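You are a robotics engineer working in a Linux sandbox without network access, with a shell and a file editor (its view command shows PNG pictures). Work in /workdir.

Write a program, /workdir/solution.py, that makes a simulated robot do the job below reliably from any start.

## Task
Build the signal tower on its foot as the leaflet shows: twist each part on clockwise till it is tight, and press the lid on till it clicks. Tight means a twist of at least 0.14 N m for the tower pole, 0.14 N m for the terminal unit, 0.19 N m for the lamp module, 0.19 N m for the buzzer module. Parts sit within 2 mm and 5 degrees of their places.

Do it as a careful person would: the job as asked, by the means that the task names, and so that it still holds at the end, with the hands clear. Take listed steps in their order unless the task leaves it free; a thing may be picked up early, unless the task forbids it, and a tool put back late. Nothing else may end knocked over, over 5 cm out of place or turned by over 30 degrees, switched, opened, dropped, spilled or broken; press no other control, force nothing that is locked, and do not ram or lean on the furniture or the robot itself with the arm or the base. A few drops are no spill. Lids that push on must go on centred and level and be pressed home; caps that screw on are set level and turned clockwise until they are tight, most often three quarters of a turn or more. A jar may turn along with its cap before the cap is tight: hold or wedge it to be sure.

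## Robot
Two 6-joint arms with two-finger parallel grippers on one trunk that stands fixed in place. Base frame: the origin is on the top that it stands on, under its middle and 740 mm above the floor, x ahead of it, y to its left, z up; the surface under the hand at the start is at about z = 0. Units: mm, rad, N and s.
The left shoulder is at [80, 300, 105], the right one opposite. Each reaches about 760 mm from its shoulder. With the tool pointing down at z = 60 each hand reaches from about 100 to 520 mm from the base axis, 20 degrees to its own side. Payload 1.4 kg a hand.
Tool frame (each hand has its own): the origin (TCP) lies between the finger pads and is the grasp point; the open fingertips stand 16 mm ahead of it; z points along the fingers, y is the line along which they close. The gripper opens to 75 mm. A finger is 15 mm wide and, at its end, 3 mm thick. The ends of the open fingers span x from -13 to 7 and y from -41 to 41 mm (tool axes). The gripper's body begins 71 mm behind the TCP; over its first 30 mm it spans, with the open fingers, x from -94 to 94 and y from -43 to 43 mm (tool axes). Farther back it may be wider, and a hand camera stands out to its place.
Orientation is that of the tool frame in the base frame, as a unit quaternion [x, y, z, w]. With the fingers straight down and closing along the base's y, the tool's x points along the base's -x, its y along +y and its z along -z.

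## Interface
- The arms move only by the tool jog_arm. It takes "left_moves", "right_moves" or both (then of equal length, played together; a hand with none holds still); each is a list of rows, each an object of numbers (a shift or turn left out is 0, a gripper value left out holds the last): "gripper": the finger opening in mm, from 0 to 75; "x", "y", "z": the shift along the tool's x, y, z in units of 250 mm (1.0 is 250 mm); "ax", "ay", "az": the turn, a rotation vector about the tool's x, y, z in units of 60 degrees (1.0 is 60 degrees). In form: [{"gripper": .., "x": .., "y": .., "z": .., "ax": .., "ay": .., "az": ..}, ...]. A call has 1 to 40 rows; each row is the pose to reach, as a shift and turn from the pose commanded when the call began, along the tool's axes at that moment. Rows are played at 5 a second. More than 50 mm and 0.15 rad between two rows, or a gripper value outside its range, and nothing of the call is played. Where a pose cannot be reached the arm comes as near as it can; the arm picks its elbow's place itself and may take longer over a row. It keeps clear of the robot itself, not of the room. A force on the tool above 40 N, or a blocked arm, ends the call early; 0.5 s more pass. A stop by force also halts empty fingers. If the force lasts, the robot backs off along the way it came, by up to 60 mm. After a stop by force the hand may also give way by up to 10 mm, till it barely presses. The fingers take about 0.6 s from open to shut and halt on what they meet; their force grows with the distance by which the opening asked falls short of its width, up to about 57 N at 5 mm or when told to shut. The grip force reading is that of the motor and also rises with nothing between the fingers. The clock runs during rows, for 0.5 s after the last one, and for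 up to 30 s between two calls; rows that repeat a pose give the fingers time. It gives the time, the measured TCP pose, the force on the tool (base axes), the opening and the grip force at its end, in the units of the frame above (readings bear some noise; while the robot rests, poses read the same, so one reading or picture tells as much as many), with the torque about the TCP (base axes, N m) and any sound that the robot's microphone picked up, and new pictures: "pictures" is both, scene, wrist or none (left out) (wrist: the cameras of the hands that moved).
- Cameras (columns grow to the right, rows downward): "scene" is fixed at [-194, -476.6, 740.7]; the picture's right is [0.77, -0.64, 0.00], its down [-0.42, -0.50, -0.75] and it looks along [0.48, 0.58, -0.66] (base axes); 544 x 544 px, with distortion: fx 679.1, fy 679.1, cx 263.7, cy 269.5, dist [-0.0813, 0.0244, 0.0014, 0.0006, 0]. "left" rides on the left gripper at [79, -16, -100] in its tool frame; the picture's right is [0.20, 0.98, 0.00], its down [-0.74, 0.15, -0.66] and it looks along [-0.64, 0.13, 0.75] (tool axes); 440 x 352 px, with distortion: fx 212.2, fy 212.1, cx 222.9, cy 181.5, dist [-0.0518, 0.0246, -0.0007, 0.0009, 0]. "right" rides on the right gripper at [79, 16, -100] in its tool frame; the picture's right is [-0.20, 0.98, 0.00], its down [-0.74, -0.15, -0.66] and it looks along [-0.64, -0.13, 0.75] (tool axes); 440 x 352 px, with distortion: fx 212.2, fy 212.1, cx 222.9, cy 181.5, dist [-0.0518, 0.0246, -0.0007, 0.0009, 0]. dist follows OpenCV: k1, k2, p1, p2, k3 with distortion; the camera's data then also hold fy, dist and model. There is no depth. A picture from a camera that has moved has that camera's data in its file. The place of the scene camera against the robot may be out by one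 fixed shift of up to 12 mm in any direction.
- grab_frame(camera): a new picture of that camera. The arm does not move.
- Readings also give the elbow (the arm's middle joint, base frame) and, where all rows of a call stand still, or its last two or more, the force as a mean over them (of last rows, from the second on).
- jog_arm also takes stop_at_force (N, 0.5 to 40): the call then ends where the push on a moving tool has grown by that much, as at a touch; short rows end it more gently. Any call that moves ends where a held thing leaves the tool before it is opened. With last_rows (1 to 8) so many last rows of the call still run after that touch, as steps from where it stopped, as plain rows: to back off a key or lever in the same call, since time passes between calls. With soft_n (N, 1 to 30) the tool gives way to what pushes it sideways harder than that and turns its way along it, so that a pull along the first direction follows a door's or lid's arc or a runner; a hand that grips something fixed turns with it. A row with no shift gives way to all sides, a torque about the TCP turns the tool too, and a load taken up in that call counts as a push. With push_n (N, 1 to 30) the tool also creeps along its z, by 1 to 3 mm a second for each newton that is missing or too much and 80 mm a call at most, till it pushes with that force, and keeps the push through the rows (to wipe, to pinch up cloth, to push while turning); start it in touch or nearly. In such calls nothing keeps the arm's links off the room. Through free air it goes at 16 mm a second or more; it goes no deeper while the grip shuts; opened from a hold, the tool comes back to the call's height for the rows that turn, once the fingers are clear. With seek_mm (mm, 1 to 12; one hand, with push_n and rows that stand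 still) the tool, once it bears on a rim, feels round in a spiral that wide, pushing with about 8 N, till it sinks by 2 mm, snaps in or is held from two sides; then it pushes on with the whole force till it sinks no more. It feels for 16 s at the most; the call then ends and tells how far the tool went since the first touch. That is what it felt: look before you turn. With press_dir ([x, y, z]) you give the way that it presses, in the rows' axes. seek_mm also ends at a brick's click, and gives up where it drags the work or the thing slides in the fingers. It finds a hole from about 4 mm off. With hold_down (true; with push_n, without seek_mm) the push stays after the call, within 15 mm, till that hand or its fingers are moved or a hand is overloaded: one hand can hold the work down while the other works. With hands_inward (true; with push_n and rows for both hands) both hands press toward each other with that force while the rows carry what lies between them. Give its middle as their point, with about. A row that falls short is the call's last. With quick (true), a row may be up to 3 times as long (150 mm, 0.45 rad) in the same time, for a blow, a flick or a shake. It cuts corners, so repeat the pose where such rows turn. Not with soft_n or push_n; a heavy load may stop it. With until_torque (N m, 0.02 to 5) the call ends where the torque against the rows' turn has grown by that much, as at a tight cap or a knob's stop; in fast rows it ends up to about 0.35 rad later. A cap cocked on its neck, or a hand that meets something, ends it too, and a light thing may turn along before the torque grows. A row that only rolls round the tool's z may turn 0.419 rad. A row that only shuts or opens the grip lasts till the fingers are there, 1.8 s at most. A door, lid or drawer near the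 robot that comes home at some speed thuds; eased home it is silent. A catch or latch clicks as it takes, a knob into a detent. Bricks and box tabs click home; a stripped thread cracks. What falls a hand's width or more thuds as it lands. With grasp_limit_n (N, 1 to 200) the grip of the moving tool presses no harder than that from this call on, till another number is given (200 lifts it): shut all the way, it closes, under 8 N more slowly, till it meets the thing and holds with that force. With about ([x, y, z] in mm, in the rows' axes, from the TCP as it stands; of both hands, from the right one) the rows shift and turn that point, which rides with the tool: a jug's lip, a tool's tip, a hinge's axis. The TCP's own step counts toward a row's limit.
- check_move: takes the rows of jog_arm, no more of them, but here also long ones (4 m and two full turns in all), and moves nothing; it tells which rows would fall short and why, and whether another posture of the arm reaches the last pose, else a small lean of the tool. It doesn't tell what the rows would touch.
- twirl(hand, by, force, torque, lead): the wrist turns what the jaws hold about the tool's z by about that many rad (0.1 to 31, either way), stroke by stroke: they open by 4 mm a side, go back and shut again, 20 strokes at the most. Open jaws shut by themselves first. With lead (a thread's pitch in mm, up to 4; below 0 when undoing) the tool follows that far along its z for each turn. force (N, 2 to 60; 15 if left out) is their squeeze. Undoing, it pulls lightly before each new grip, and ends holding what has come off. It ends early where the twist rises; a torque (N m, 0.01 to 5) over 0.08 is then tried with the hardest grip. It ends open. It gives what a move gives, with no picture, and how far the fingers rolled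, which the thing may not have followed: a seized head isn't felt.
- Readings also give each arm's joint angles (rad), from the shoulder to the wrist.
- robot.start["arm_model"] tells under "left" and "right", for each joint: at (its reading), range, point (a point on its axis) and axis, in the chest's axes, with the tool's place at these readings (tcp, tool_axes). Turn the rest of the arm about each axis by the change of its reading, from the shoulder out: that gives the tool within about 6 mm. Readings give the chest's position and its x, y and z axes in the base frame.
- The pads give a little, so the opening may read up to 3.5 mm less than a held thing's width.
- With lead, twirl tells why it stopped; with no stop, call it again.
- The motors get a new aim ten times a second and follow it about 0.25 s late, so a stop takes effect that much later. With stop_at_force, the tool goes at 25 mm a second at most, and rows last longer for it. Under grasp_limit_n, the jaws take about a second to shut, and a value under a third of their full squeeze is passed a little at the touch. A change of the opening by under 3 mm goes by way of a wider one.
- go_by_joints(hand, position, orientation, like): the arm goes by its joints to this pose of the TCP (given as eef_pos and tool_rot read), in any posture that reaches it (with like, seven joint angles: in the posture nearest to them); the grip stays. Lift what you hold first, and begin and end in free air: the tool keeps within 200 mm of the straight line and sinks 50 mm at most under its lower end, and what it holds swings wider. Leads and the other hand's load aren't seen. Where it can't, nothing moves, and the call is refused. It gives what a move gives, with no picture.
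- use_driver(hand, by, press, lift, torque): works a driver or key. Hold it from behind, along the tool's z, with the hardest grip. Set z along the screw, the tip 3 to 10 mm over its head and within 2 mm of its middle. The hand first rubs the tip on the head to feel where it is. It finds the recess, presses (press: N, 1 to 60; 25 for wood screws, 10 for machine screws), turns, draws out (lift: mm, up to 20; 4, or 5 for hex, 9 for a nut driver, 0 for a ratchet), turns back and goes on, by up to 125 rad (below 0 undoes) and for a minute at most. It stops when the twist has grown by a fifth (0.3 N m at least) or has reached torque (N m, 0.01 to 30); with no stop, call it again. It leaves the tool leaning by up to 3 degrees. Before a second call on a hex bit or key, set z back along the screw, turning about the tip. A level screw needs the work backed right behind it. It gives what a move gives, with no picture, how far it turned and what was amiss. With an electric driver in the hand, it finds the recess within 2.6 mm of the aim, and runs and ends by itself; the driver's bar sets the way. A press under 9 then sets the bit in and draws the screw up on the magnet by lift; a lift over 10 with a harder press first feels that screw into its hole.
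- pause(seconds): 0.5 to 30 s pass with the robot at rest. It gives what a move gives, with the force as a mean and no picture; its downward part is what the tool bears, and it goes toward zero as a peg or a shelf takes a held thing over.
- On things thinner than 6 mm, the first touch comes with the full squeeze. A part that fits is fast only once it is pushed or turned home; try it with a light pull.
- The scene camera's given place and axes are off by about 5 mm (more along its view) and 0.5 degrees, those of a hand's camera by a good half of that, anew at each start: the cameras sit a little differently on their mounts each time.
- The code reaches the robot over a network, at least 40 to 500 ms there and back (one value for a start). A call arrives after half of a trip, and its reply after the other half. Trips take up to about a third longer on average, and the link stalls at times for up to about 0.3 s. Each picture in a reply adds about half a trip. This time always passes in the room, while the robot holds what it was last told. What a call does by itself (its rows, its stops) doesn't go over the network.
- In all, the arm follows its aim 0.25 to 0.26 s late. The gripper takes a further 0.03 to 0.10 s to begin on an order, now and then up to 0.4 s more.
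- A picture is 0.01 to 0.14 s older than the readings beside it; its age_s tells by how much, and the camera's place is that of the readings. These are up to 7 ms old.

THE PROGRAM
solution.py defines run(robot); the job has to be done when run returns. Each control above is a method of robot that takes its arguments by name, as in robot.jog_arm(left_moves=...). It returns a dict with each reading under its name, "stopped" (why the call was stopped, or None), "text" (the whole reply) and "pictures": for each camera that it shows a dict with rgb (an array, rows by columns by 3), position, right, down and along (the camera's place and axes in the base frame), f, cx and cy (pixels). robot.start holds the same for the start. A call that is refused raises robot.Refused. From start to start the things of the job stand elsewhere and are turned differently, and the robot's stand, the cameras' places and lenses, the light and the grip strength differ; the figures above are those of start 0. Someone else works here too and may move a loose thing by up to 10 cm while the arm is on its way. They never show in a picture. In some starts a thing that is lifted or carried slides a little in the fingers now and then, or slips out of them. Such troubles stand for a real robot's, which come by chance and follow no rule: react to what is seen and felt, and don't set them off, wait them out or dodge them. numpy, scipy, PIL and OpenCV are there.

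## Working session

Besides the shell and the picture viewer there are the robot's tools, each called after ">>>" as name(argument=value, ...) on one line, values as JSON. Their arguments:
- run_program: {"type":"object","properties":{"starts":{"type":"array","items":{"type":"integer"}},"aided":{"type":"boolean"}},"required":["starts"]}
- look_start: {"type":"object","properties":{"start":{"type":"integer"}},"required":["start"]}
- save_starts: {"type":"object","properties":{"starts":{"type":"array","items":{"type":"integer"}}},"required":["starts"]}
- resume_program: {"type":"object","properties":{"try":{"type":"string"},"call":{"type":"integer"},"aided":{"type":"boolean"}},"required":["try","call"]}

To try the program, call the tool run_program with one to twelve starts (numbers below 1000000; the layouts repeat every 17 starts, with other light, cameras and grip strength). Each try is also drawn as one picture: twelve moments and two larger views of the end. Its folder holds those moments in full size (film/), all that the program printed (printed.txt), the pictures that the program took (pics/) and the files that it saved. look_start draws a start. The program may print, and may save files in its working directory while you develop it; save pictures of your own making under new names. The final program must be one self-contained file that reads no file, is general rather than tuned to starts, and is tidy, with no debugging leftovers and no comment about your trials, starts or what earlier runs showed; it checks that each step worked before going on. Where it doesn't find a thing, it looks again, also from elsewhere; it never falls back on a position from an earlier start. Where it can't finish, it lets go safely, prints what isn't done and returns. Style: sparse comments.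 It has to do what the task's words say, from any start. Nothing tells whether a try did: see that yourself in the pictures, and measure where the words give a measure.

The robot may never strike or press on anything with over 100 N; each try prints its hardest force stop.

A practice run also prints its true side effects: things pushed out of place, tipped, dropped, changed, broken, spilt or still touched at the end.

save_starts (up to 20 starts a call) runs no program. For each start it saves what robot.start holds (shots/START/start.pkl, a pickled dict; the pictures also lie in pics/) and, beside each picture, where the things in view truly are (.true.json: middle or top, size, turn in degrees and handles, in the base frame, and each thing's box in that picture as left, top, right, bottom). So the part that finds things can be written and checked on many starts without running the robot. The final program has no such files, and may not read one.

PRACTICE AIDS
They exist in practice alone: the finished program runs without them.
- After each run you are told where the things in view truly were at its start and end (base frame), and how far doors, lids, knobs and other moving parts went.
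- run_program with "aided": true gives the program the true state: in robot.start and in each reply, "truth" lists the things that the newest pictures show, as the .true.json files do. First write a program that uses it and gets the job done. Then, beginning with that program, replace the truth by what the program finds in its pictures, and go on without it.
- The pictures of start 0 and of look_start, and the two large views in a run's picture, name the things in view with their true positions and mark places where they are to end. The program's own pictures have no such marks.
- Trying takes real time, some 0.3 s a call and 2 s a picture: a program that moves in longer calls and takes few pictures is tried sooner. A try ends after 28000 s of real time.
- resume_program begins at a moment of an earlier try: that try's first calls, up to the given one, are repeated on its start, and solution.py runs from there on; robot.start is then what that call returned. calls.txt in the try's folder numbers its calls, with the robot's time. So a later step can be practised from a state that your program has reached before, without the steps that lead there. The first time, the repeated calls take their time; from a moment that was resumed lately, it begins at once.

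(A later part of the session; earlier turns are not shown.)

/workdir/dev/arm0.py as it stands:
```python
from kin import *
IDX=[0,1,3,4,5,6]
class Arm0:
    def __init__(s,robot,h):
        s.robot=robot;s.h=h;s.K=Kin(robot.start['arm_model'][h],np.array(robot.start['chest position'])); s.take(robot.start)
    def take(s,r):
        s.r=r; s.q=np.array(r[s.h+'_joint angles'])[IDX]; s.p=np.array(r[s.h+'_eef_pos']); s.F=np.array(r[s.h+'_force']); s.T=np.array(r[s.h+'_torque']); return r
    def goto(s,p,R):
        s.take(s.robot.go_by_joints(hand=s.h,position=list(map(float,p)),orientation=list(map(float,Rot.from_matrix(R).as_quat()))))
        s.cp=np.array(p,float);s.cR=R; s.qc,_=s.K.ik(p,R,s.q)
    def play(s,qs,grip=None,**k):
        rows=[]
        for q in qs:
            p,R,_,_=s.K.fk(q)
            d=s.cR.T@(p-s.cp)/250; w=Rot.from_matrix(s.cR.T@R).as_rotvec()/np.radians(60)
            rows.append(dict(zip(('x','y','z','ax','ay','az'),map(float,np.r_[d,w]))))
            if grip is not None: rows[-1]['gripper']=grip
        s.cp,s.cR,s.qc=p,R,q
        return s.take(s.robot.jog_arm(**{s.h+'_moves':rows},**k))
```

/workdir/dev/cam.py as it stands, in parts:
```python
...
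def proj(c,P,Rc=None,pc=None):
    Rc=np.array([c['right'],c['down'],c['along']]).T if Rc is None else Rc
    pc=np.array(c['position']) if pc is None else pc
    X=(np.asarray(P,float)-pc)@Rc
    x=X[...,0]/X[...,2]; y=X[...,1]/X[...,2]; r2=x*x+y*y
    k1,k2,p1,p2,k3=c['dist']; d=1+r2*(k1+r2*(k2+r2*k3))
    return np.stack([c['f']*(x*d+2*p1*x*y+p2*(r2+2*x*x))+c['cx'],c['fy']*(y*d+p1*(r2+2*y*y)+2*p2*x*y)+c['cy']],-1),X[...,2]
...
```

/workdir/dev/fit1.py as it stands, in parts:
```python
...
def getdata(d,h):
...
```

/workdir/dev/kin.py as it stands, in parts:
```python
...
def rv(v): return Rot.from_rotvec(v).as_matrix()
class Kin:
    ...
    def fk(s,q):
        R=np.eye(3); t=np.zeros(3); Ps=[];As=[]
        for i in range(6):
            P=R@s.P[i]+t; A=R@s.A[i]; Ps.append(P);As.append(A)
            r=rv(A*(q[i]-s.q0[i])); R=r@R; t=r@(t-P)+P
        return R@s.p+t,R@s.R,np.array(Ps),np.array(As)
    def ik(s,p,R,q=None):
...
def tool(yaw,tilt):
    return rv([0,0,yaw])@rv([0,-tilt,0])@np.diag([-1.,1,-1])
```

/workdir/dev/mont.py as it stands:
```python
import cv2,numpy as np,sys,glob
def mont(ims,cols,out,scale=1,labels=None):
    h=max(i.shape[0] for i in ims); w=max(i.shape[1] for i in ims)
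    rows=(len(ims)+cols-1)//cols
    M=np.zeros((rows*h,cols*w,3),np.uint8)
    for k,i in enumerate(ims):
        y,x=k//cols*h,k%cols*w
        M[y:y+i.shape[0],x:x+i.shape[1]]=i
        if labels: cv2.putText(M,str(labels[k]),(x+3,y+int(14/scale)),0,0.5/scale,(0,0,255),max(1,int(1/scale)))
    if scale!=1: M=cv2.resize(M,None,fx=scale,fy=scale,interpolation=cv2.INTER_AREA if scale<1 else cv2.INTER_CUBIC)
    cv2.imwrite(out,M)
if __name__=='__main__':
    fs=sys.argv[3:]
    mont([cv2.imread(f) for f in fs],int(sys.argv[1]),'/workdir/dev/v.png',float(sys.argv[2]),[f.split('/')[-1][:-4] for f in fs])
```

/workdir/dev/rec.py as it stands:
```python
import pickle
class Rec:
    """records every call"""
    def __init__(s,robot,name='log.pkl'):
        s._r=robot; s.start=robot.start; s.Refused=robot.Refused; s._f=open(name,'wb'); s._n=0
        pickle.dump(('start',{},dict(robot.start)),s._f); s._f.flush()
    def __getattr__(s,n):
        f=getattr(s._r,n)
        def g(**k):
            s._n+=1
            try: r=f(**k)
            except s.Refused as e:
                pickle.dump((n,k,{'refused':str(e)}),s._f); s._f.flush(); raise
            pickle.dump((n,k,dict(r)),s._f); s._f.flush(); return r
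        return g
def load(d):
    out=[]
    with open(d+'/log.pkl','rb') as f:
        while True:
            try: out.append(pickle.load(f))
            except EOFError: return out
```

>>> run_program(starts=[0])

```text
start 0: the program crashed; ended at 23 s after 29 calls; force stops 0; side effects: none; picture: runs/004_start0/film.png
truly, at the start (base frame, mm): tower pole middle [246.0, 40.0, 30.0], turned 21.0 degrees; terminal unit middle [174.0, 167.0, 21.0], turned 10.0 degrees; lamp module middle [388.0, -105.0, 21.0], turned -7.0 degrees; lamp module middle [374.0, 284.0, 21.0], turned -103.0 degrees; lamp module middle [191.0, -132.0, 21.0], turned 40.0 degrees; buzzer module middle [374.0, 54.0, 21.0], turned -136.0 degrees; tower lid middle [173.0, 64.0, 8.0], turned 167.0 degrees; small maze ring middle [456.0, -311.0, 9.0], turned -30.0 degrees; brass nut middle [445.0, -450.0, 8.0], turned -90.0 degrees; clear cover middle [295.0, -430.0, 22.0], turned -70.0 degrees; cover rest middle [295.0, -430.0, 6.0], turned -90.0 degrees; leaflet middle [569.0, 120.0, 133.0], turned -90.0 degrees; ring binder middle [530.0, 620.0, 159.0], turned -90.0 degrees; leaflet middle [591.0, -680.0, 133.0], turned -90.0 degrees
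truly, at the end (base frame, mm): tower pole middle [246.0, 40.0, 30.0], turned 21.0 degrees; terminal unit middle [174.0, 167.0, 21.0], turned 10.0 degrees; lamp module middle [388.0, -105.0, 21.0], turned -7.0 degrees; lamp module middle [374.0, 284.0, 21.0], turned -103.0 degrees; lamp module middle [191.0, -132.0, 21.0], turned 40.0 degrees; buzzer module middle [374.0, 54.0, 21.0], turned -136.0 degrees; tower lid middle [173.0, 64.0, 8.0], turned 167.0 degrees; small maze ring middle [456.0, -311.0, 9.0], turned -30.0 degrees; brass nut middle [445.0, -450.0, 8.0], turned -90.0 degrees; clear cover middle [295.0, -430.0, 22.0], turned -70.0 degrees; cover rest middle [295.0, -430.0, 6.0], turned -90.0 degrees; leaflet middle [569.0, 120.0, 133.0], turned -90.0 degrees; leaflet middle [591.0, -680.0, 133.0], turned -90.0 degrees
5 -0.8] [0.5 0.4 0.6]
step 16.2 cmd [4. 4. 4. 4. 4. 4.] q [11.3 19.3 19.6 23.9 12.   9.8] lag [ -7.3 -15.3 -15.6 -19.9  -8.   -5.8] [291.7 124.5 125.2] [-0.6 -1.  -2.1] [0.8 0.2 0.4]
step 17.0 cmd [0. 0. 0. 0. 0. 0.] q [ 9.3 16.3 19.6 18.9 12.   7.8] lag [ -9.3 -16.3 -19.6 -18.9 -12.   -7.8] [292.5 124.  126.9] [-0.4 -0.5 -2.3] [0.5 0.7 0.4]
step 17.8 cmd [-4. -4. -4. -4. -4. -4.] q [ 6.3 12.3 14.6 15.9 10.   6.8] lag [-10.3 -16.3 -18.6 -19.9 -14.  -10.8] [294.3 123.6 130. ] [-0.6 -0.5 -1.4] [0.6 0.8 0.7]
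step 18.6 cmd [-8. -8. -8. -8. -8. -8.] q [ 0.3  7.3 10.6 11.9  1.   0.8] lag [ -8.3 -15.3 -18.6 -19.9  -9.   -8.8] [295.7 123.1 132.8] [-0.9 -1.  -3. ] [0.2 0.5 0.4]
step 19.3 cmd [-12. -12. -12. -12. -12. -12.] q [-0.7  0.3  9.6  6.9 -1.  -4.2] lag [-11.3 -12.3 -21.6 -18.9 -11.   -7.8] [297.2 122.8 135.7] [-0.6 -0.8 -1.8] [0.6 0.2 0.6]
step 20.1 cmd [-16. -16. -16. -16. -16. -16.] q [-0.7 -1.7  0.6  6.9 -1.  -4.2] lag [-15.3 -14.3 -16.6 -22.9 -15.  -11.8] [298.9 121.7 139.1] [-0.6 -0.2 -2.2] [0.5 0.7 0.3]
step 20.9 cmd [-20. -20. -20. -20. -20. -20.] q [ -7.7  -4.7  -1.4   1.9  -4.  -11.2] lag [-12.3 -15.3 -18.6 -21.9 -16.   -8.8] [301.1 122.  142. ] [-0.6 -1.3 -2.9] [0.9 0.6 0.4]
step 21.7 cmd [-24. -24. -24. -24. -24. -24.] q [-11.7  -9.7  -3.4  -3.1  -9.  -14.2] lag [-12.3 -14.3 -20.6 -20.9 -15.   -9.8] [302.4 121.7 144. ] [-0.9 -1.5 -2.6] [0.8 0.5 0.2]
step 22.4 cmd [-28. -28. -28. -28. -28. -28.] q [-16.7 -16.7  -4.4 -12.1 -14.  -20.2] lag [-11.3 -11.3 -23.6 -15.9 -14.   -7.8] [304.5 120.9 148. ] [-1.3 -1.3 -1.5] [0.5 0.4 0.8]
Traceback (most recent call last):
  File "solution.py", line 14, in run
    a.play([q0+amp*(1-.8*i/n)*(-1)**i for i in range(n)]+[q0]); show(f'dither{n}')
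    ~~~~~~^^^^^^^^^^^^^^^^^^^^^^^^^^^^^^^^^^^^^^^^^^^^^^^^^^^^
  File "/workdir/dev/arm0.py", line 19, in play
    return s.take(s.robot.jog_arm(**{s.h+'_moves':rows},**k))
                  ~~~~~~~~~~~~~~~^^^^^^^^^^^^^^^^^^^^^^^^^^^
  File "/workdir/dev/rec.py", line 11, in g
    try: r=f(**k)
           ~^^^^^
Refused: row 1 steps farther than a row can; nothing moved
```

```bash
cd /workdir; grep -v '^right\|^chest\|^left_' runs/004_start0/printed.txt | sed 's/\. / /g; s/  */ /g'
```

```text
go 1.2 cmd [0 0 0 0 0 0.] q [ -7.7 12.3 -23.4 71.9 -18 -6.2] lag [ 7.7 -12.3 23.4 -71.9 18 6.2] [291.6 126.2 138.1] [ 1 -0.2 1.1] [ 0 0.9 -0.4]
step 2.0 cmd [4 4 4 4 4 4.] q [-2.7 12.3 -6.4 13.9 -8 -4.2] lag [ 6.7 -8.3 10.4 -9.9 12 8.2] [298.5 120.5 137.2] [ 2.9 -1 2.6] [ 0.2 0.6 -0.9]
step 2.8 cmd [8 8 8 8 8 8.] q [-0.7 12.3 -4.4 13.9 -2 -4.2] lag [ 8.7 -4.3 12.4 -5.9 10 12.2] [298.7 121.3 136.9] [ 2.1 -0.3 1.7] [ 0.1 0.3 -0.4]
step 3.6 cmd [12 12 12 12 12 12.] q [ 2.3 12.3 -3.4 13.9 -1 2.8] lag [ 9.7 -0.3 15.4 -1.9 13 9.2] [297.6 120.4 135.9] [1.9 0.8 2 ] [-0.1 0.6 -0.7]
step 4.3 cmd [16 16 16 16 16 16.] q [ 7.3 12.3 5.6 15.9 6 6.8] lag [ 8.7 3.7 10.4 0.1 10 9.2] [295.7 121.4 132.7] [2.6 0.6 2.5] [ 0.1 0.3 -0.9]
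step 5.1 cmd [20 20 20 20 20 20.] q [11.3 12.3 7.6 13.9 8 11.8] lag [ 8.7 7.7 12.4 6.1 12 8.2] [295 120.9 132.4] [0.7 0.9 0.5] [-0.5 0.1 -0.7]
step 5.9 cmd [24 24 24 24 24 24.] q [18.3 14.3 7.6 15.9 12 13.8] lag [ 5.7 9.7 16.4 8.1 12 10.2] [293.9 119.8 132.1] [2.1 0.5 2.2] [-0.8 -0.5 -0.4]
step 6.8 cmd [28 28 28 28 28 28.] q [18.3 14.3 14.6 15.9 15 18.8] lag [ 9.7 13.7 13.4 12.1 13 9.2] [292.6 121.1 129.2] [0.9 0.9 1.5] [-0.7 0 -0.2]
step 7.6 cmd [32 32 32 32 32 32.] q [23.3 21.3 16.6 18.9 19 25.8] lag [ 8.7 10.7 15.4 13.1 13 6.2] [291.3 120.4 126.6] [-0.2 1.4 1.8] [-0.4 -0.3 -0.5]
step 8.3 cmd [36 36 36 36 36 36.] q [30.3 24.3 17.6 23.9 22 27.8] lag [ 5.7 11.7 18.4 12.1 14 8.2] [288.9 120.4 124.8] [-0.2 2.2 2.2] [-0.7 -0.8 -0.3]
step 9.1 cmd [40 40 40 40 40 40.] q [35.3 30.3 21.6 29.9 29 32.8] lag [ 4.7 9.7 18.4 10.1 11 7.2] [287.3 121.1 121.6] [1.8 0.7 1.2] [-0.7 -0.1 -0.4]
step 9.9 cmd [36 36 36 36 36 36.] q [35.3 30.3 21.6 29.9 33 34.8] lag [ 0.7 5.7 14.4 6.1 3 1.2] [287.4 122 121.4] [0.7 0.2 2.3] [-0.9 -0.2 -0.7]
step 10.7 cmd [32 32 32 32 32 32.] q [34.3 30.3 21.6 29.9 33 32.8] lag [-2.3 1.7 10.4 2.1 -1 -0.8] [287.6 122.3 121.4] [ 0.3 0.4 -0.2] [-0.4 -0.3 -0.2]
step 11.4 cmd [28 28 28 28 28 28.] q [30.3 30.3 21.6 29.9 33 32.8] lag [-2.3 -2.3 6.4 -1.9 -5 -4.8] [288.2 122.7 121.8] [ 1.5 -1.1 0.8] [-0.4 -0.1 0.2]
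step 12.2 cmd [24 24 24 24 24 24.] q [28.3 30.3 21.6 29.9 33 30.8] lag [-4.3 -6.3 2.4 -5.9 -9 -6.8] [288.5 123 121.9] [ 1 -2 0.6] [ 0 -0.1 0.2]
step 13.0 cmd [20 20 20 20 20 20.] q [28.3 30.3 21.6 29.9 31 28.8] lag [ -8.3 -10.3 -1.6 -9.9 -11 -8.8] [288.7 123.2 122 ] [ 0.3 -2.1 0 ] [ 0.1 -0.5 0.8]
step 13.8 cmd [16 16 16 16 16 16.] q [23.3 28.3 21.6 29.9 24 23.8] lag [ -7.3 -12.3 -5.6 -13.9 -8 -7.8] [288.9 123.8 122.3] [ 0.4 -1.6 -0.7] [0.5 0.3 0.4]
step 14.6 cmd [12 12 12 12 12 12.] q [23.3 24.3 21.6 27.9 24 23.8] lag [-11.3 -12.3 -9.6 -15.9 -12 -11.8] [289.4 123.2 123.2] [ 0.4 -1 -0.3] [0.5 0.6 0.2]
step 15.3 cmd [8 8 8 8 8 8.] q [20.3 23.3 21.6 25.9 22 18.8] lag [-12.3 -15.3 -13.6 -17.9 -14 -10.8] [290.4 124 124.4] [-1.4 -1.5 -0.8] [0.5 0.4 0.6]
step 16.2 cmd [4 4 4 4 4 4.] q [11.3 19.3 19.6 23.9 12 9.8] lag [ -7.3 -15.3 -15.6 -19.9 -8 -5.8] [291.7 124.5 125.2] [-0.6 -1 -2.1] [0.8 0.2 0.4]
step 17.0 cmd [0 0 0 0 0 0.] q [ 9.3 16.3 19.6 18.9 12 7.8] lag [ -9.3 -16.3 -19.6 -18.9 -12 -7.8] [292.5 124 126.9] [-0.4 -0.5 -2.3] [0.5 0.7 0.4]
step 17.8 cmd [-4 -4 -4 -4 -4 -4.] q [ 6.3 12.3 14.6 15.9 10 6.8] lag [-10.3 -16.3 -18.6 -19.9 -14 -10.8] [294.3 123.6 130 ] [-0.6 -0.5 -1.4] [0.6 0.8 0.7]
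step 18.6 cmd [-8 -8 -8 -8 -8 -8.] q [ 0.3 7.3 10.6 11.9 1 0.8] lag [ -8.3 -15.3 -18.6 -19.9 -9 -8.8] [295.7 123.1 132.8] [-0.9 -1 -3 ] [0.2 0.5 0.4]
step 19.3 cmd [-12 -12 -12 -12 -12 -12.] q [-0.7 0.3 9.6 6.9 -1 -4.2] lag [-11.3 -12.3 -21.6 -18.9 -11 -7.8] [297.2 122.8 135.7] [-0.6 -0.8 -1.8] [0.6 0.2 0.6]
step 20.1 cmd [-16 -16 -16 -16 -16 -16.] q [-0.7 -1.7 0.6 6.9 -1 -4.2] lag [-15.3 -14.3 -16.6 -22.9 -15 -11.8] [298.9 121.7 139.1] [-0.6 -0.2 -2.2] [0.5 0.7 0.3]
step 20.9 cmd [-20 -20 -20 -20 -20 -20.] q [ -7.7 -4.7 -1.4 1.9 -4 -11.2] lag [-12.3 -15.3 -18.6 -21.9 -16 -8.8] [301.1 122 142 ] [-0.6 -1.3 -2.9] [0.9 0.6 0.4]
step 21.7 cmd [-24 -24 -24 -24 -24 -24.] q [-11.7 -9.7 -3.4 -3.1 -9 -14.2] lag [-12.3 -14.3 -20.6 -20.9 -15 -9.8] [302.4 121.7 144 ] [-0.9 -1.5 -2.6] [0.8 0.5 0.2]
step 22.4 cmd [-28 -28 -28 -28 -28 -28.] q [-16.7 -16.7 -4.4 -12.1 -14 -20.2] lag [-11.3 -11.3 -23.6 -15.9 -14 -7.8] [304.5 120.9 148 ] [-1.3 -1.3 -1.5] [0.5 0.4 0.8]
Traceback (most recent call last):
 File "solution.py", line 14, in run
 a.play([q0+amp*(1-.8*i/n)*(-1)**i for i in range(n)]+[q0]); show(f'dither{n}')
 ~~~~~~^^^^^^^^^^^^^^^^^^^^^^^^^^^^^^^^^^^^^^^^^^^^^^^^^^^^
 File "/workdir/dev/arm0.py", line 19, in play
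 return s.take(s.robot.jog_arm(**{s.h+'_moves':rows},**k))
 ~~~~~~~~~~~~~~~^^^^^^^^^^^^^^^^^^^^^^^^^^^
 File "/workdir/dev/rec.py", line 11, in g
 try: r=f(**k)
 ~^^^^^
Refused: row 1 steps farther than a row can; nothing moved
```

```bash
cd /workdir; cat > solution.py <<'EOF'
import sys; sys.path.insert(0,'/workdir/dev')
from arm0 import *
from rec import Rec
def run(robot):
    robot=Rec(robot); a=Arm0(robot,'left'); rng=np.random.default_rng(0); f=open('out.txt','w')
    a.goto([300,120,140],tool(-.6,.6)); q0=a.qc.copy()
    def show(t): print(t,a.r['time_s'],'lag',((a.qc-a.q)*1e3).round().astype(int),(a.cp-a.p).round(1),file=f,flush=True)
    B=np.array([.010,.014,-.019,.017,.014,.011])
    a.play([q0]); show('go'); qq=q0.copy()
    for name,prof in (('fast12',[2.2*(1-.7*i/12)*(-1)**i for i in range(12)]),
                      ('fast30',[2.2*(1-.7*i/30)*(-1)**i for i in range(30)]),
                      ('slow16',[1.6*(1-.6*(i//2)/8)*(-1)**(i//2) for i in range(16)]),
                      ('slow36',[1.6*(1-.6*(i//2)/18)*(-1)**(i//2) for i in range(36)]),
                      ('ramp',[-2,-2,-1,0,.3,.6,.8,1,1,1,1])):
      for k in range(5):
        q0=qq+rng.normal(0,.006,6)
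        a.play([q0]+[q0+B*x for x in prof]+[q0]); show(name)
    a.take(robot.pause(seconds=3)); show('pause')
    for i in range(2):
        a.goto(a.cp,a.cR); show('goto same')
    a.goto(a.cp+[0,0,10],a.cR); show('goto up')
    a.take(robot.pause(seconds=1)); show('pause')
    a.play([a.qc],stop_at_force=3); show('saf')
    a.play([a.qc]); show('plain')
EOF
```

```text
(no output)
```

>>> run_program(starts=[0], aided=true)

```text
start 0: the program ran to its end; ended at 141 s after 34 calls; force stops 0; side effects: none; picture: runs/005_start0/film.png
truly, at the start (base frame, mm): tower pole middle [246.0, 40.0, 30.0], turned 21.0 degrees; terminal unit middle [174.0, 167.0, 21.0], turned 10.0 degrees; lamp module middle [388.0, -105.0, 21.0], turned -7.0 degrees; lamp module middle [374.0, 284.0, 21.0], turned -103.0 degrees; lamp module middle [191.0, -132.0, 21.0], turned 40.0 degrees; buzzer module middle [374.0, 54.0, 21.0], turned -136.0 degrees; tower lid middle [173.0, 64.0, 8.0], turned 167.0 degrees; small maze ring middle [456.0, -311.0, 9.0], turned -30.0 degrees; brass nut middle [445.0, -450.0, 8.0], turned -90.0 degrees; clear cover middle [295.0, -430.0, 22.0], turned -70.0 degrees; cover rest middle [295.0, -430.0, 6.0], turned -90.0 degrees; leaflet middle [569.0, 120.0, 133.0], turned -90.0 degrees; ring binder middle [530.0, 620.0, 159.0], turned -90.0 degrees; leaflet middle [591.0, -680.0, 133.0], turned -90.0 degrees
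truly, at the end (base frame, mm): tower pole middle [246.0, 40.0, 30.0], turned 21.0 degrees; terminal unit middle [174.0, 167.0, 21.0], turned 10.0 degrees; lamp module middle [388.0, -105.0, 21.0], turned -7.0 degrees; lamp module middle [374.0, 284.0, 21.0], turned -103.0 degrees; lamp module middle [191.0, -132.0, 21.0], turned 40.0 degrees; buzzer module middle [374.0, 54.0, 21.0], turned -136.0 degrees; tower lid middle [173.0, 64.0, 8.0], turned 167.0 degrees; small maze ring middle [456.0, -311.0, 9.0], turned -30.0 degrees; brass nut middle [445.0, -450.0, 8.0], turned -90.0 degrees; clear cover middle [295.0, -430.0, 22.0], turned -70.0 degrees; cover rest middle [295.0, -430.0, 6.0], turned -90.0 degrees; leaflet middle [569.0, 120.0, 133.0], turned -90.0 degrees; leaflet middle [591.0, -680.0, 133.0], turned -90.0 degrees
```

```bash
cd /workdir; cat runs/005_start0/out.txt
```

```text
go 2.0 lag [  3 -12  15 -17  11   6] [ 0.3  0.6 -0.2]
fast12 5.4 lag [ 0 -6  5 -6 -1  1] [-0.  -0.3  0.9]
fast12 8.8 lag [ -2  -2  -1 -10  -3  -1] [ 1.6 -1.7  1.6]
fast12 12.2 lag [-4 -4 -1 -6 -4 -2] [ 1.1 -0.4  1.9]
fast12 15.5 lag [-4 -6  4  1 -3 -3] [-0.8  1.   0.2]
fast12 18.9 lag [-1 -5  0 -5 -4 -1] [ 0.7 -1.1  1.7]
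fast30 25.9 lag [-5 -5  3  0 -4 -1] [0.2 1.2 0.6]
fast30 32.9 lag [-3 -4  2  2 -4  1] [-1.   0.7 -0. ]
fast30 39.9 lag [-1 -1 -2 -2 -1  0] [ 0.6 -0.3  1.1]
fast30 46.8 lag [-3  1 -1 -4 -5 -1] [ 1.  -0.6  0.6]
fast30 53.8 lag [-3 -3  0 -1 -3 -2] [0.2 0.2 0.9]
slow16 58.0 lag [ 0 -3  0 -1 -1 -1] [ 0.1 -0.3  1.7]
slow16 62.2 lag [-2 -2 -2 -1 -3 -1] [ 0.8 -0.1  2.1]
slow16 66.3 lag [-1 -4 -4  1 -2 -1] [ 0.7 -0.2  2.3]
slow16 70.5 lag [ 1 -4 -2  1  2  1] [-0.  -0.1  1.8]
slow16 74.7 lag [-2 -2 -2  1 -3  0] [ 0.7 -0.2  1.8]
slow36 82.9 lag [-1 -1 -5 -1 -1 -1] [ 1.  -0.7  1.9]
slow36 91.1 lag [-1 -4 -2  1 -3 -1] [ 0.2 -0.2  1.5]
slow36 99.3 lag [-1 -3 -2  1 -2 -1] [0.  0.2 1.8]
slow36 107.5 lag [-1 -1 -2  3 -1  0] [-0.  -0.4  1.4]
slow36 115.6 lag [-2 -5 -2 -1 -1 -1] [ 0.5 -0.2  2. ]
ramp 118.8 lag [-3 -7  5 -5 -4 -2] [0.4 0.  0.8]
ramp 122.0 lag [ 1  1 -9  8  2  2] [ 0.3 -0.   2.2]
ramp 125.2 lag [-4 -1  1 -3 -4 -1] [1.  0.5 0.5]
ramp 128.3 lag [-2 -2 -2  0 -1  3] [ 0.5 -0.5  1.2]
ramp 131.5 lag [ 0 -2 -1  1 -1  2] [ 0.1 -0.1  1.4]
pause 135.1 lag [ 0 -2 -1  1 -1  2] [-0.1 -0.1  1.2]
goto same 135.9 lag [ 0 -2 -1  1 -1  2] [0.  0.  1.1]
goto same 136.7 lag [ 0 -2 -1  1 -1  2] [0.  0.  1.1]
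goto up 137.5 lag [  0  -3 -18  20  -1   2] [-0.5  0.2  4.8]
pause 139.1 lag [  0  -3 -15  11  -1   2] [ 0.5 -0.4  5. ]
saf 139.8 lag [  0  -3 -15  11  -1   2] [ 0.4 -0.4  4.8]
plain 140.6 lag [  0  -3 -15  11  -1   2] [ 0.4 -0.3  4.7]
```

```bash
cd /workdir/dev; cat > prof1.py <<'EOF'
from ba import *
from mont import *
from scipy.optimize import minimize
from scipy.ndimage import map_coordinates as mc
OB={}
def grad(c):
    im=np.sqrt(c['rgb'].astype('f4'))*16
    return cv2.Sobel(im,-1,1,0)/8,cv2.Sobel(im,-1,0,1)/8
def samp(I,uv):
    return cv2.remap(I,uv[...,0].astype('f4').reshape(-1,uv.shape[-2]),uv[...,1].astype('f4').reshape(-1,uv.shape[-2]),cv2.INTER_CUBIC).reshape(uv.shape[:-1]+(3,))
def score(v,xy,r,z,ph):
    a=np.arctan2(v['pt'][1]-xy[1],v['pt'][0]-xy[0])+ph
    def f(a):
        P=np.stack(np.broadcast_arrays(xy[0]+r[...,None]*np.cos(a),xy[1]+r[...,None]*np.sin(a),z[...,None]),-1); return proj(v['c'],P,v['Rt'],v['pt'])[0]
    uv=f(a); t=f(a+.01)-uv; t/=np.linalg.norm(t,axis=-1,keepdims=True)+1e-9
    g=samp(v['g'][0],uv)*t[...,1:]-samp(v['g'][1],uv)*t[...,:1]
    return np.minimum(np.linalg.norm(g,axis=-1),40).mean(-1)
CIRC={'lamp module':[(25,36),(25,0)],'buzzer module':[(25,36),(25,0)],'terminal unit':[(25,36),(25,14)],'tower lid':[(25,0),(25,9)],'tower pole':[(9,59),(12.5,50)],'foot':[(35,0),(35,4)]}
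for s,foot in ((0,(304,117)),(1,(300,-60)),(6,(300,30))):
    V,X,st=pickle.load(open(f'/workdir/runs/003_start{s}/ba.pkl','rb'))
    V=[v for v in V if v['nin']>25]
    for v in V: v['g']=grad(v['c'])
    T=[(t['name'],np.array(t['centre'])) for t in st['truth'] if t['name'] in CIRC]
    if s==0: T.append(('foot',np.array([*foot,10.])))
    for nm,P in T:
        W=[]
        for v in V:
            uv,z=proj(v['c'],P,v['Rt'],v['pt'])
            if 0<z<300 and 40<uv[0]<400 and 35<uv[1]<125: W.append(v)
        if len(W)<2: continue
        r,z=np.array(CIRC[nm],float).T; xy=P[:2]
        if nm=='foot':
            c=[(sum(score(v,xy+[i,j],r,z,np.linspace(-3,3,30)).max() for v in W),i,j) for i in range(-8,9) for j in range(-8,9)]; xy=xy+max(c)[1:]
            xy=minimize(lambda x:-sum(score(v,x,np.array([35.,9]),np.array([2.,21]),np.linspace(-3,3,60)).sum() for v in W),xy,method='Nelder-Mead',options=dict(initial_simplex=[xy,xy+[1,0],xy+[0,1]])).x; print(nm,xy)
        OB.setdefault(nm,[]).extend((v,xy) for v in W)
ims=[]
for nm,W in OB.items():
    r,z=np.meshgrid(np.arange(0,40,.25),np.arange(64,-4,-.25))
    G=[np.mean([score(v,xy,r,z,ph) for v,xy in W],0) for ph in (np.linspace(-1.6,1.6,24),np.linspace(1.6,4.7,24))]
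    im=np.dstack([G[1]/G[1].max(),(G[0]+G[1])/(G[0]+G[1]).max(),G[0]/G[0].max()])**1.5*255
    im=cv2.resize(im.astype('u1'),None,fx=2.5,fy=2.5)
    for k in range(0,65,5):
        cv2.line(im,(0,(64-k)*10),(6,(64-k)*10),(255,255,255)); cv2.putText(im,str(k),(8,(64-k)*10+4),0,.35,(255,255,255))
        for j in range(5,40,5): im[(64-k)*10-1:(64-k)*10+1,j*10-1:j*10+1]=(0,0,255)
    ims.append(im); print(nm,len(W))
mont(ims,3,'v.png',1,list(OB))
EOF
python3 prof1.py
```

```text
foot [300.55316962 120.40605125]Traceback (most recent call last):
  File "/workdir/dev/prof1.py", line 39, in <module>
    G=[np.mean([score(v,xy,r,z,ph) for v,xy in W],0) for ph in (np.linspace(-1.6,1.6,24),np.linspace(1.6,4.7,24))]
                ~~~~~^^^^^^^^^^^^^
  File "/workdir/dev/prof1.py", line 16, in score
    g=samp(v['g'][0],uv)*t[...,1:]-samp(v['g'][1],uv)*t[...,:1]
      ~~~~^^^^^^^^^^^^^^
  File "/workdir/dev/prof1.py", line 10, in samp
    return cv2.remap(I,uv[...,0].astype('f4').reshape(-1,uv.shape[-2]),uv[...,1].astype('f4').reshape(-1,uv.shape[-2]),cv2.INTER_CUBIC).reshape(uv.shape[:-1]+(3,))
           ~~~~~~~~~^^^^^^^^^^^^^^^^^^^^^^^^^^^^^^^^^^^^^^^^^^^^^^^^^^^^^^^^^^^^^^^^^^^^^^^^^^^^^^^^^^^^^^^^^^^^^^^^^^^^^^^^^^^^^^^^^^^
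cv2.error: OpenCV(4.12.0) /io/opencv/modules/imgproc/src/imgwarp.cpp:1713: error: (-215:Assertion failed) dst.cols < SHRT_MAX && dst.rows < SHRT_MAX && src.cols < SHRT_MAX && src.rows < SHRT_MAX in function 'remap'
```

View /workdir/dev/v.png

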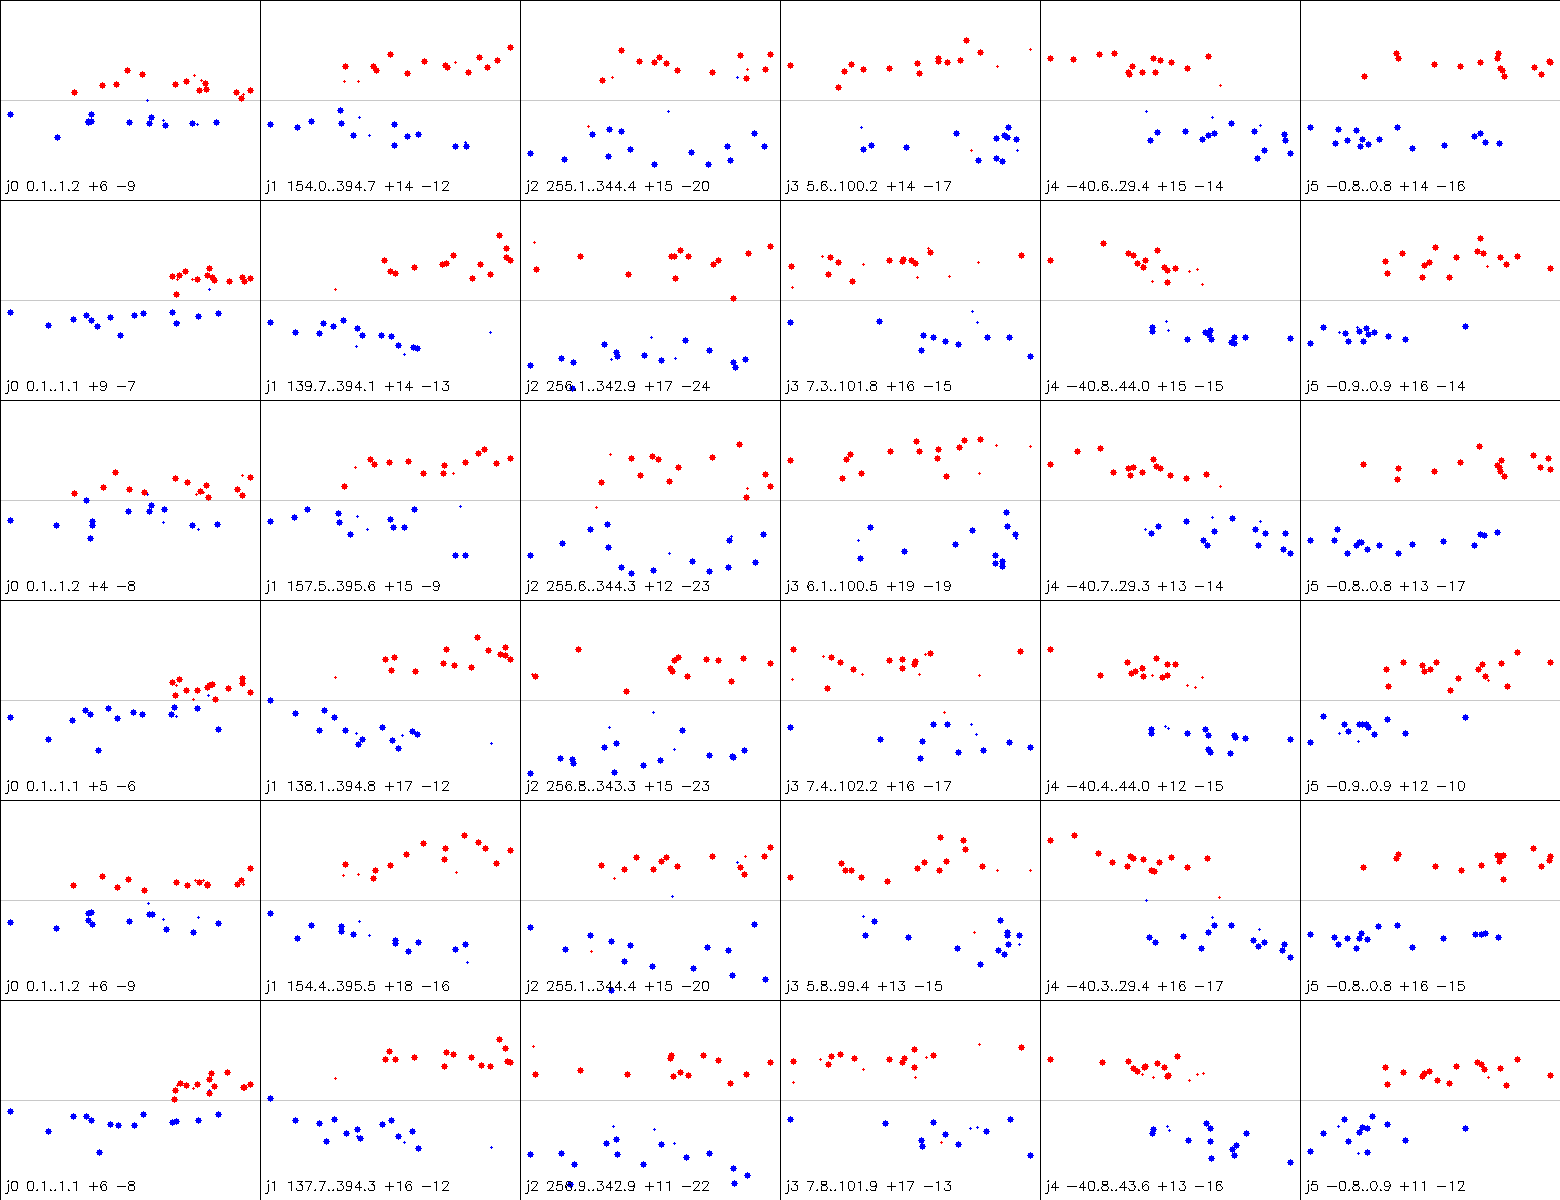

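```bash
cd /workdir/dev; python3 - <<'EOF'
s=open('prof1.py').read()
s=s.replace(".reshape(-1,uv.shape[-2])",".reshape(uv.shape[0],-1)")
open('prof1.py','w').write(s)
EOF
rm v.png; python3 prof1.py
```

```text
foot [300.55316962 120.40605125]
tower pole 26
lamp module 72
buzzer module 18
tower lid 21
foot 10
terminal unit 18
```

View /workdir/dev/v.png

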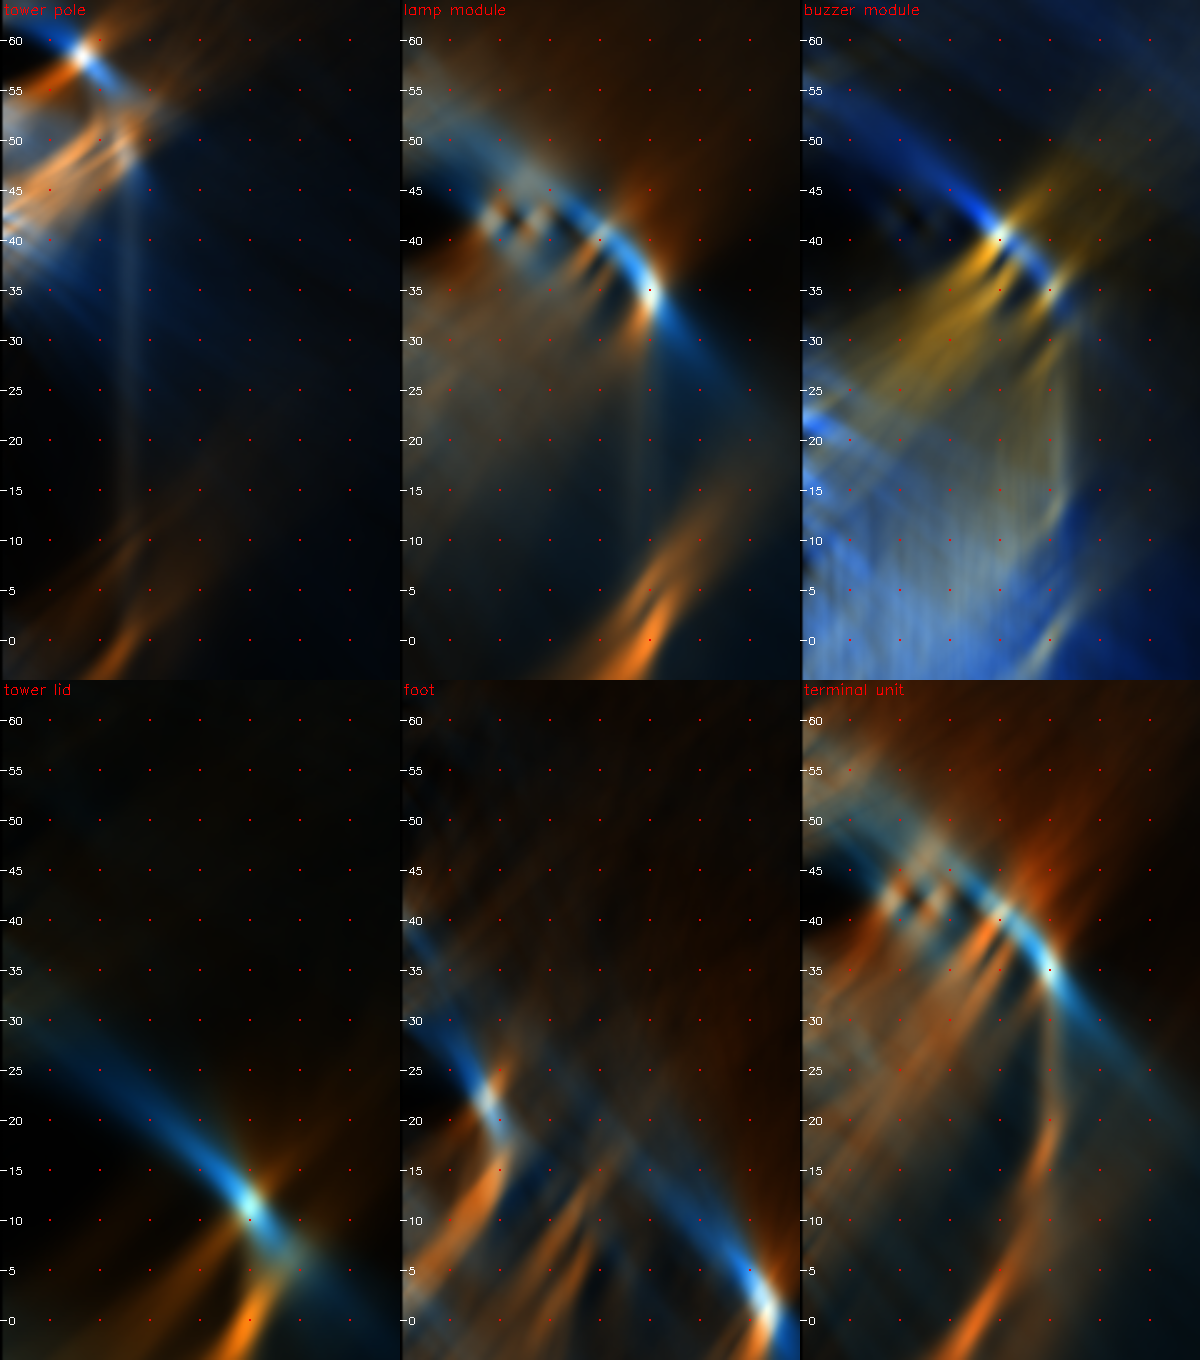

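```bash
cd /workdir/dev; cat > model.py <<'EOF'
from kin import *
import pickle
from scipy.optimize import least_squares
BACK=np.array([-.55,-.1,-.08,-.13,-.38,-.42])*.005
class Model(Kin):
    x=np.zeros(18); sag=np.array([0,.24,.2,.3,1.0,0])*1e-4
    def tfk(s,q,d=0):
        p,R,Ps,As=s.fk(q); arm=np.cross(p-R@[45,0,90]-Ps,[0,0,-1]); 
        p,R,Ps,As=s.fk(q+s.x[:6]+BACK*d+s.sag*(arm*As).sum(1)); B=rv(s.x[6:9]); o=s.P[0]
        return B@(p-o)+o+s.x[9:12],B@R
    def tcam(s,q,d=0):
        p,R=s.tfk(q,d); return p+R@(s.mp+s.x[15:18]),R@rv(s.x[12:15])@s.mR
    def tik(s,p,R,q):
        for i in range(4):
            pt,Rt=s.tfk(q); pn,Rn,_,_=s.fk(q); q,e=s.ik(p-pt+pn,R@Rt.T@Rn,q)
        return q,e
if __name__=='__main__':
    from fit1 import getdata
    np.set_printoptions(linewidth=200,suppress=True,precision=2)
    for st in (0,1,6):
      d=f'/workdir/runs/003_start{st}'; out={}
      for h in('left','right'):
        _,V=getdata(d,h); S=pickle.load(open(d+'/ba.pkl','rb'))[2]; M=Model(S['arm_model'][h],np.array([0,0,105.]))
        M.mp=np.mean([v['fk'][1].T@(v['p']-v['fk'][0]) for v in V],0); M.mR=Rot.from_matrix([v['fk'][1].T@v['R'] for v in V]).mean().as_matrix()
        sd=np.array([.04]*6+[.02]*3+[15]*3+[.005]*3+[2.5]*3)
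        def f(x):
            M.x=x*sd; o=[]
            for v in V:
                p,R=M.tcam(v['q'],np.sign(v['dq'])); o+=[(p-v['pt'])/.5,Rot.from_matrix(R@v['Rt'].T).as_rotvec()/.002]
            return np.r_[np.concatenate(o),x]
        r=least_squares(f,np.zeros(18),loss='soft_l1'); f(r.x); out[h]=(M.x,M.mp,M.mR)
        print(st,h,np.median(abs(r.fun)).round(2),np.degrees(M.x[:9]),M.x[9:12],np.degrees(M.x[12:15]),M.x[15:],M.mp)
      pickle.dump(out,open(f'/workdir/dev/cal{st}.pkl','wb'))
EOF
python3 model.py
cat > arm1.py <<'EOF'
from model import *
from rec import Rec
IDX=[0,1,3,4,5,6]
B=np.array([.010,.014,-.019,.017,.014,.011])
OUT=open('out.txt','w')
def log(*a): print(*a,file=OUT,flush=True)
np.set_printoptions(linewidth=200,suppress=True,precision=2)
class Arm:
    def __init__(s,robot,h,st=0):
        S=pickle.load(open(f'/workdir/shots/{st}/start.pkl','rb'))
        s.robot=robot;s.h=h;s.K=Model(S['arm_model'][h],np.array([0,0,105.])); s.K.x,s.K.mp,s.K.mR=pickle.load(open(f'/workdir/dev/cal{st}.pkl','rb'))[h]
        s.take(robot.start); s.qc=None; s.bias=np.array([-1,-3,-2,0,-1,0])*1e-3
    def take(s,r):
        s.r=r; s.q=np.array(r[s.h+'_joint angles'])[IDX]; s.F=np.array(r[s.h+'_force']); s.T=np.array(r[s.h+'_torque']); s.gap=r[s.h+'_finger_gap']; s.gf=r[s.h+'_grip_force']
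        s.p,s.R=s.K.tfk(s.q)
        if r['stopped']: log('STOP',r['stopped']); s.qc=None
        for l in r['text'].split('\n'):
            if not l.startswith(('left_','right_','chest','time_s','left joints','right joints')): log('   >',l)
        return r
    def sync(s,q=None):
        q=s.q if q is None else q
        p,R,_,_=s.K.fk(q)
        s.take(s.robot.go_by_joints(hand=s.h,position=list(map(float,p)),orientation=list(map(float,Rot.from_matrix(R).as_quat())))); s.qc=q
    def play(s,qs,grip=None,**k):
        if s.qc is None: s.sync()
        rows=[]; cp,cR,_,_=s.K.fk(s.qc)
        for q in qs:
            p,R,_,_=s.K.fk(q)
            d=cR.T@(p-cp)/250; w=Rot.from_matrix(cR.T@R).as_rotvec()/np.radians(60)
            rows.append(dict(zip(('x','y','z','ax','ay','az'),map(float,np.r_[d,w]))))
            if grip is not None: rows[-1]['gripper']=grip
        s.qc=q
        return s.take(s.robot.jog_arm(**{s.h+'_moves':rows},**k))
    def move(s,p,R,step=25,**k):
        if s.qc is None: s.sync()
        p0,R0=s.K.tfk(s.qc); w=Rot.from_matrix(R@R0.T).as_rotvec(); n=int(max(np.linalg.norm(p-p0)/step,np.linalg.norm(w)/.1))+1; q=s.qc; qs=[]
        for i in range(1,n+1):
            q,e=s.K.tik(p0+(p-p0)*i/n,rv(w*i/n)@R0,q); qs.append(q)
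        if e>.5: log('ik err',e)
        return s.play(qs,**k)
    def settle(s,p,R,**k):
        q,_=s.K.tik(np.array(p,float),R,s.q); q=q+s.bias
        r=s.play([q+B*1.6*(1-.6*(i//2)/8)*(-1)**(i//2) for i in range(16)]+[q],**k); s.bias+=.5*(q-s.q-s.bias); return r
    def grip(s,g,**k): return s.play([s.qc if s.qc is not None else s.q]*6,grip=g,**k)
    def show(s,t='',name=None):
        yaw=np.degrees(np.arctan2(-s.R[0,1],s.R[1,1]))
        log(t,f"t{s.r['time_s']:.0f}",s.p.round(1),f'yaw{yaw:.1f} F',s.F,'T',s.T,'gap',s.gap,s.gf,*([(x['centre'],x['yaw'],x['tilt']) for x in s.r.get('truth',[]) if x['name']==name and (name!='lamp module' or np.linalg.norm(x['centre']-s.p)<30)]))
EOF
cd ..; cat > solution.py <<'EOF'
import sys; sys.path.insert(0,'/workdir/dev')
from arm1 import *
def run(robot):
    robot=Rec(robot); a=Arm(robot,'left'); b=Arm(robot,'right'); A=np.array
    b.move(A([300,-290,150]),tool(0,.4)); b.move(A([300,-80,110]),tool(1.5,.55))
    F=A([300.5,120.4,0]); P=A([246,40,0.]); R=tool(-.9,0); n='tower pole'
    a.move(A([300,200,130]),tool(-.3,.1)); a.move(P+[0,0,100],R,grip=50); a.settle(P+[0,0,100],R,pictures='both'); a.show('above',n)
    a.move(P+[0,0,42],R,step=15); a.settle(P+[0,0,42],R,pictures='both'); a.show('down',n); robot.grab_frame(camera='right')
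    a.grip(0,grasp_limit_n=20,pictures='both'); a.show('grip',n); robot.grab_frame(camera='right')
    a.move(P+[0,0,110],R); a.show('up',n)
    R=tool(.4,0)
    a.move(F+[0,0,110],R); a.move(F+[0,0,72],R); a.settle(F+[0,0,72],R,pictures='both'); a.show('over',n); robot.grab_frame(camera='right')
    for z in range(69,45,-3):
        a.move(F+[0,0,z],R); a.show(f'z{z}',n)
    robot.grab_frame(camera='right')
    for y in np.arange(.2,-2.3,-.2):
        a.move(F+[0,0,48],tool(y,0)); a.show(f'y{np.degrees(y):.0f}',n)
        if abs(a.T[2])>.6: break
    robot.grab_frame(camera='right'); robot.grab_frame(camera='left')
EOF
```

```text
0 left 0.63 [ 0.18 -0.15  0.55  2.54  0.8   0.03 -0.4  -0.86 -0.05] [13.8  -2.23 -2.09] [-0.53 -0.17 -0.03] [-0.31  1.38 -3.75] [  78.55  -16.67 -100.26]
0 right 0.67 [-0.3  -0.27  0.44 -2.54 -1.76  1.53 -0.23 -0.91 -0.07] [-7.33 -2.98 -0.34] [ 0.   -0.43  0.  ] [ 1.95  0.82 -3.34] [ 77.83  16.24 -99.71]
1 left 0.5 [ 0.02  0.03 -0.36 -1.89  0.38 -1.33 -0.09 -0.83 -0.  ] [-8.29 -1.42 -1.12] [-0.1   0.11  0.07] [ 4.69 -4.02 -7.36] [ 77.42 -16.59 -99.53]
1 right 0.56 [-0.11 -0.28  0.2   0.81 -0.04 -2.78  0.08 -0.83 -0.03] [ 5.65  2.35 -2.79] [ 0.04 -0.27 -0.05] [-0.55  0.85 -1.26] [ 78.    17.45 -99.64]
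6 left 0.47 [ 0.49  0.2  -0.52  4.47  1.54  0.57 -0.1  -1.13 -0.12] [17.2  -0.83 -6.77] [ 0.   -0.28 -0.03] [-2.98  0.97  0.65] [  78.39  -16.68 -100.28]
6 right 0.63 [-0.06  0.03  0.09  1.81 -0.45 -2.24 -0.01 -0.9  -0.01] [ 8.89  0.7  -2.75] [ 0.04 -0.27 -0.04] [-3.05  0.1  -1.26] [ 77.84  16.94 -99.61]
```

>>> run_program(starts=[0], aided=true)

```text
start 0: the program ran to its end; ended at 49 s after 41 calls; force stops 0; side effects: none; picture: runs/006_start0/film.png
truly, at the start (base frame, mm): tower pole middle [246.0, 40.0, 30.0], turned 21.0 degrees; terminal unit middle [174.0, 167.0, 21.0], turned 10.0 degrees; lamp module middle [388.0, -105.0, 21.0], turned -7.0 degrees; lamp module middle [374.0, 284.0, 21.0], turned -103.0 degrees; lamp module middle [191.0, -132.0, 21.0], turned 40.0 degrees; buzzer module middle [374.0, 54.0, 21.0], turned -136.0 degrees; tower lid middle [173.0, 64.0, 8.0], turned 167.0 degrees; small maze ring middle [456.0, -311.0, 9.0], turned -30.0 degrees; brass nut middle [445.0, -450.0, 8.0], turned -90.0 degrees; clear cover middle [295.0, -430.0, 22.0], turned -70.0 degrees; cover rest middle [295.0, -430.0, 6.0], turned -90.0 degrees; leaflet middle [569.0, 120.0, 133.0], turned -90.0 degrees; ring binder middle [530.0, 620.0, 159.0], turned -90.0 degrees; leaflet middle [591.0, -680.0, 133.0], turned -90.0 degrees
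truly, at the end (base frame, mm): tower pole middle [246.0, 40.0, 30.0], turned 21.0 degrees; terminal unit middle [174.0, 167.0, 21.0], turned 10.0 degrees; lamp module middle [388.0, -105.0, 21.0], turned -7.0 degrees; lamp module middle [374.0, 284.0, 21.0], turned -103.0 degrees; lamp module middle [191.0, -132.0, 21.0], turned 40.0 degrees; buzzer module middle [374.0, 54.0, 21.0], turned -136.0 degrees; tower lid middle [173.0, 64.0, 8.0], turned 167.0 degrees; leaflet middle [569.0, 120.0, 133.0], turned -90.0 degrees; small maze ring middle [456.0, -311.0, 9.0], turned -30.0 degrees; clear cover middle [295.0, -430.0, 22.0], turned -70.0 degrees; cover rest middle [295.0, -430.0, 6.0], turned -90.0 degrees; brass nut middle [445.0, -450.0, 8.0], turned -90.0 degrees
```

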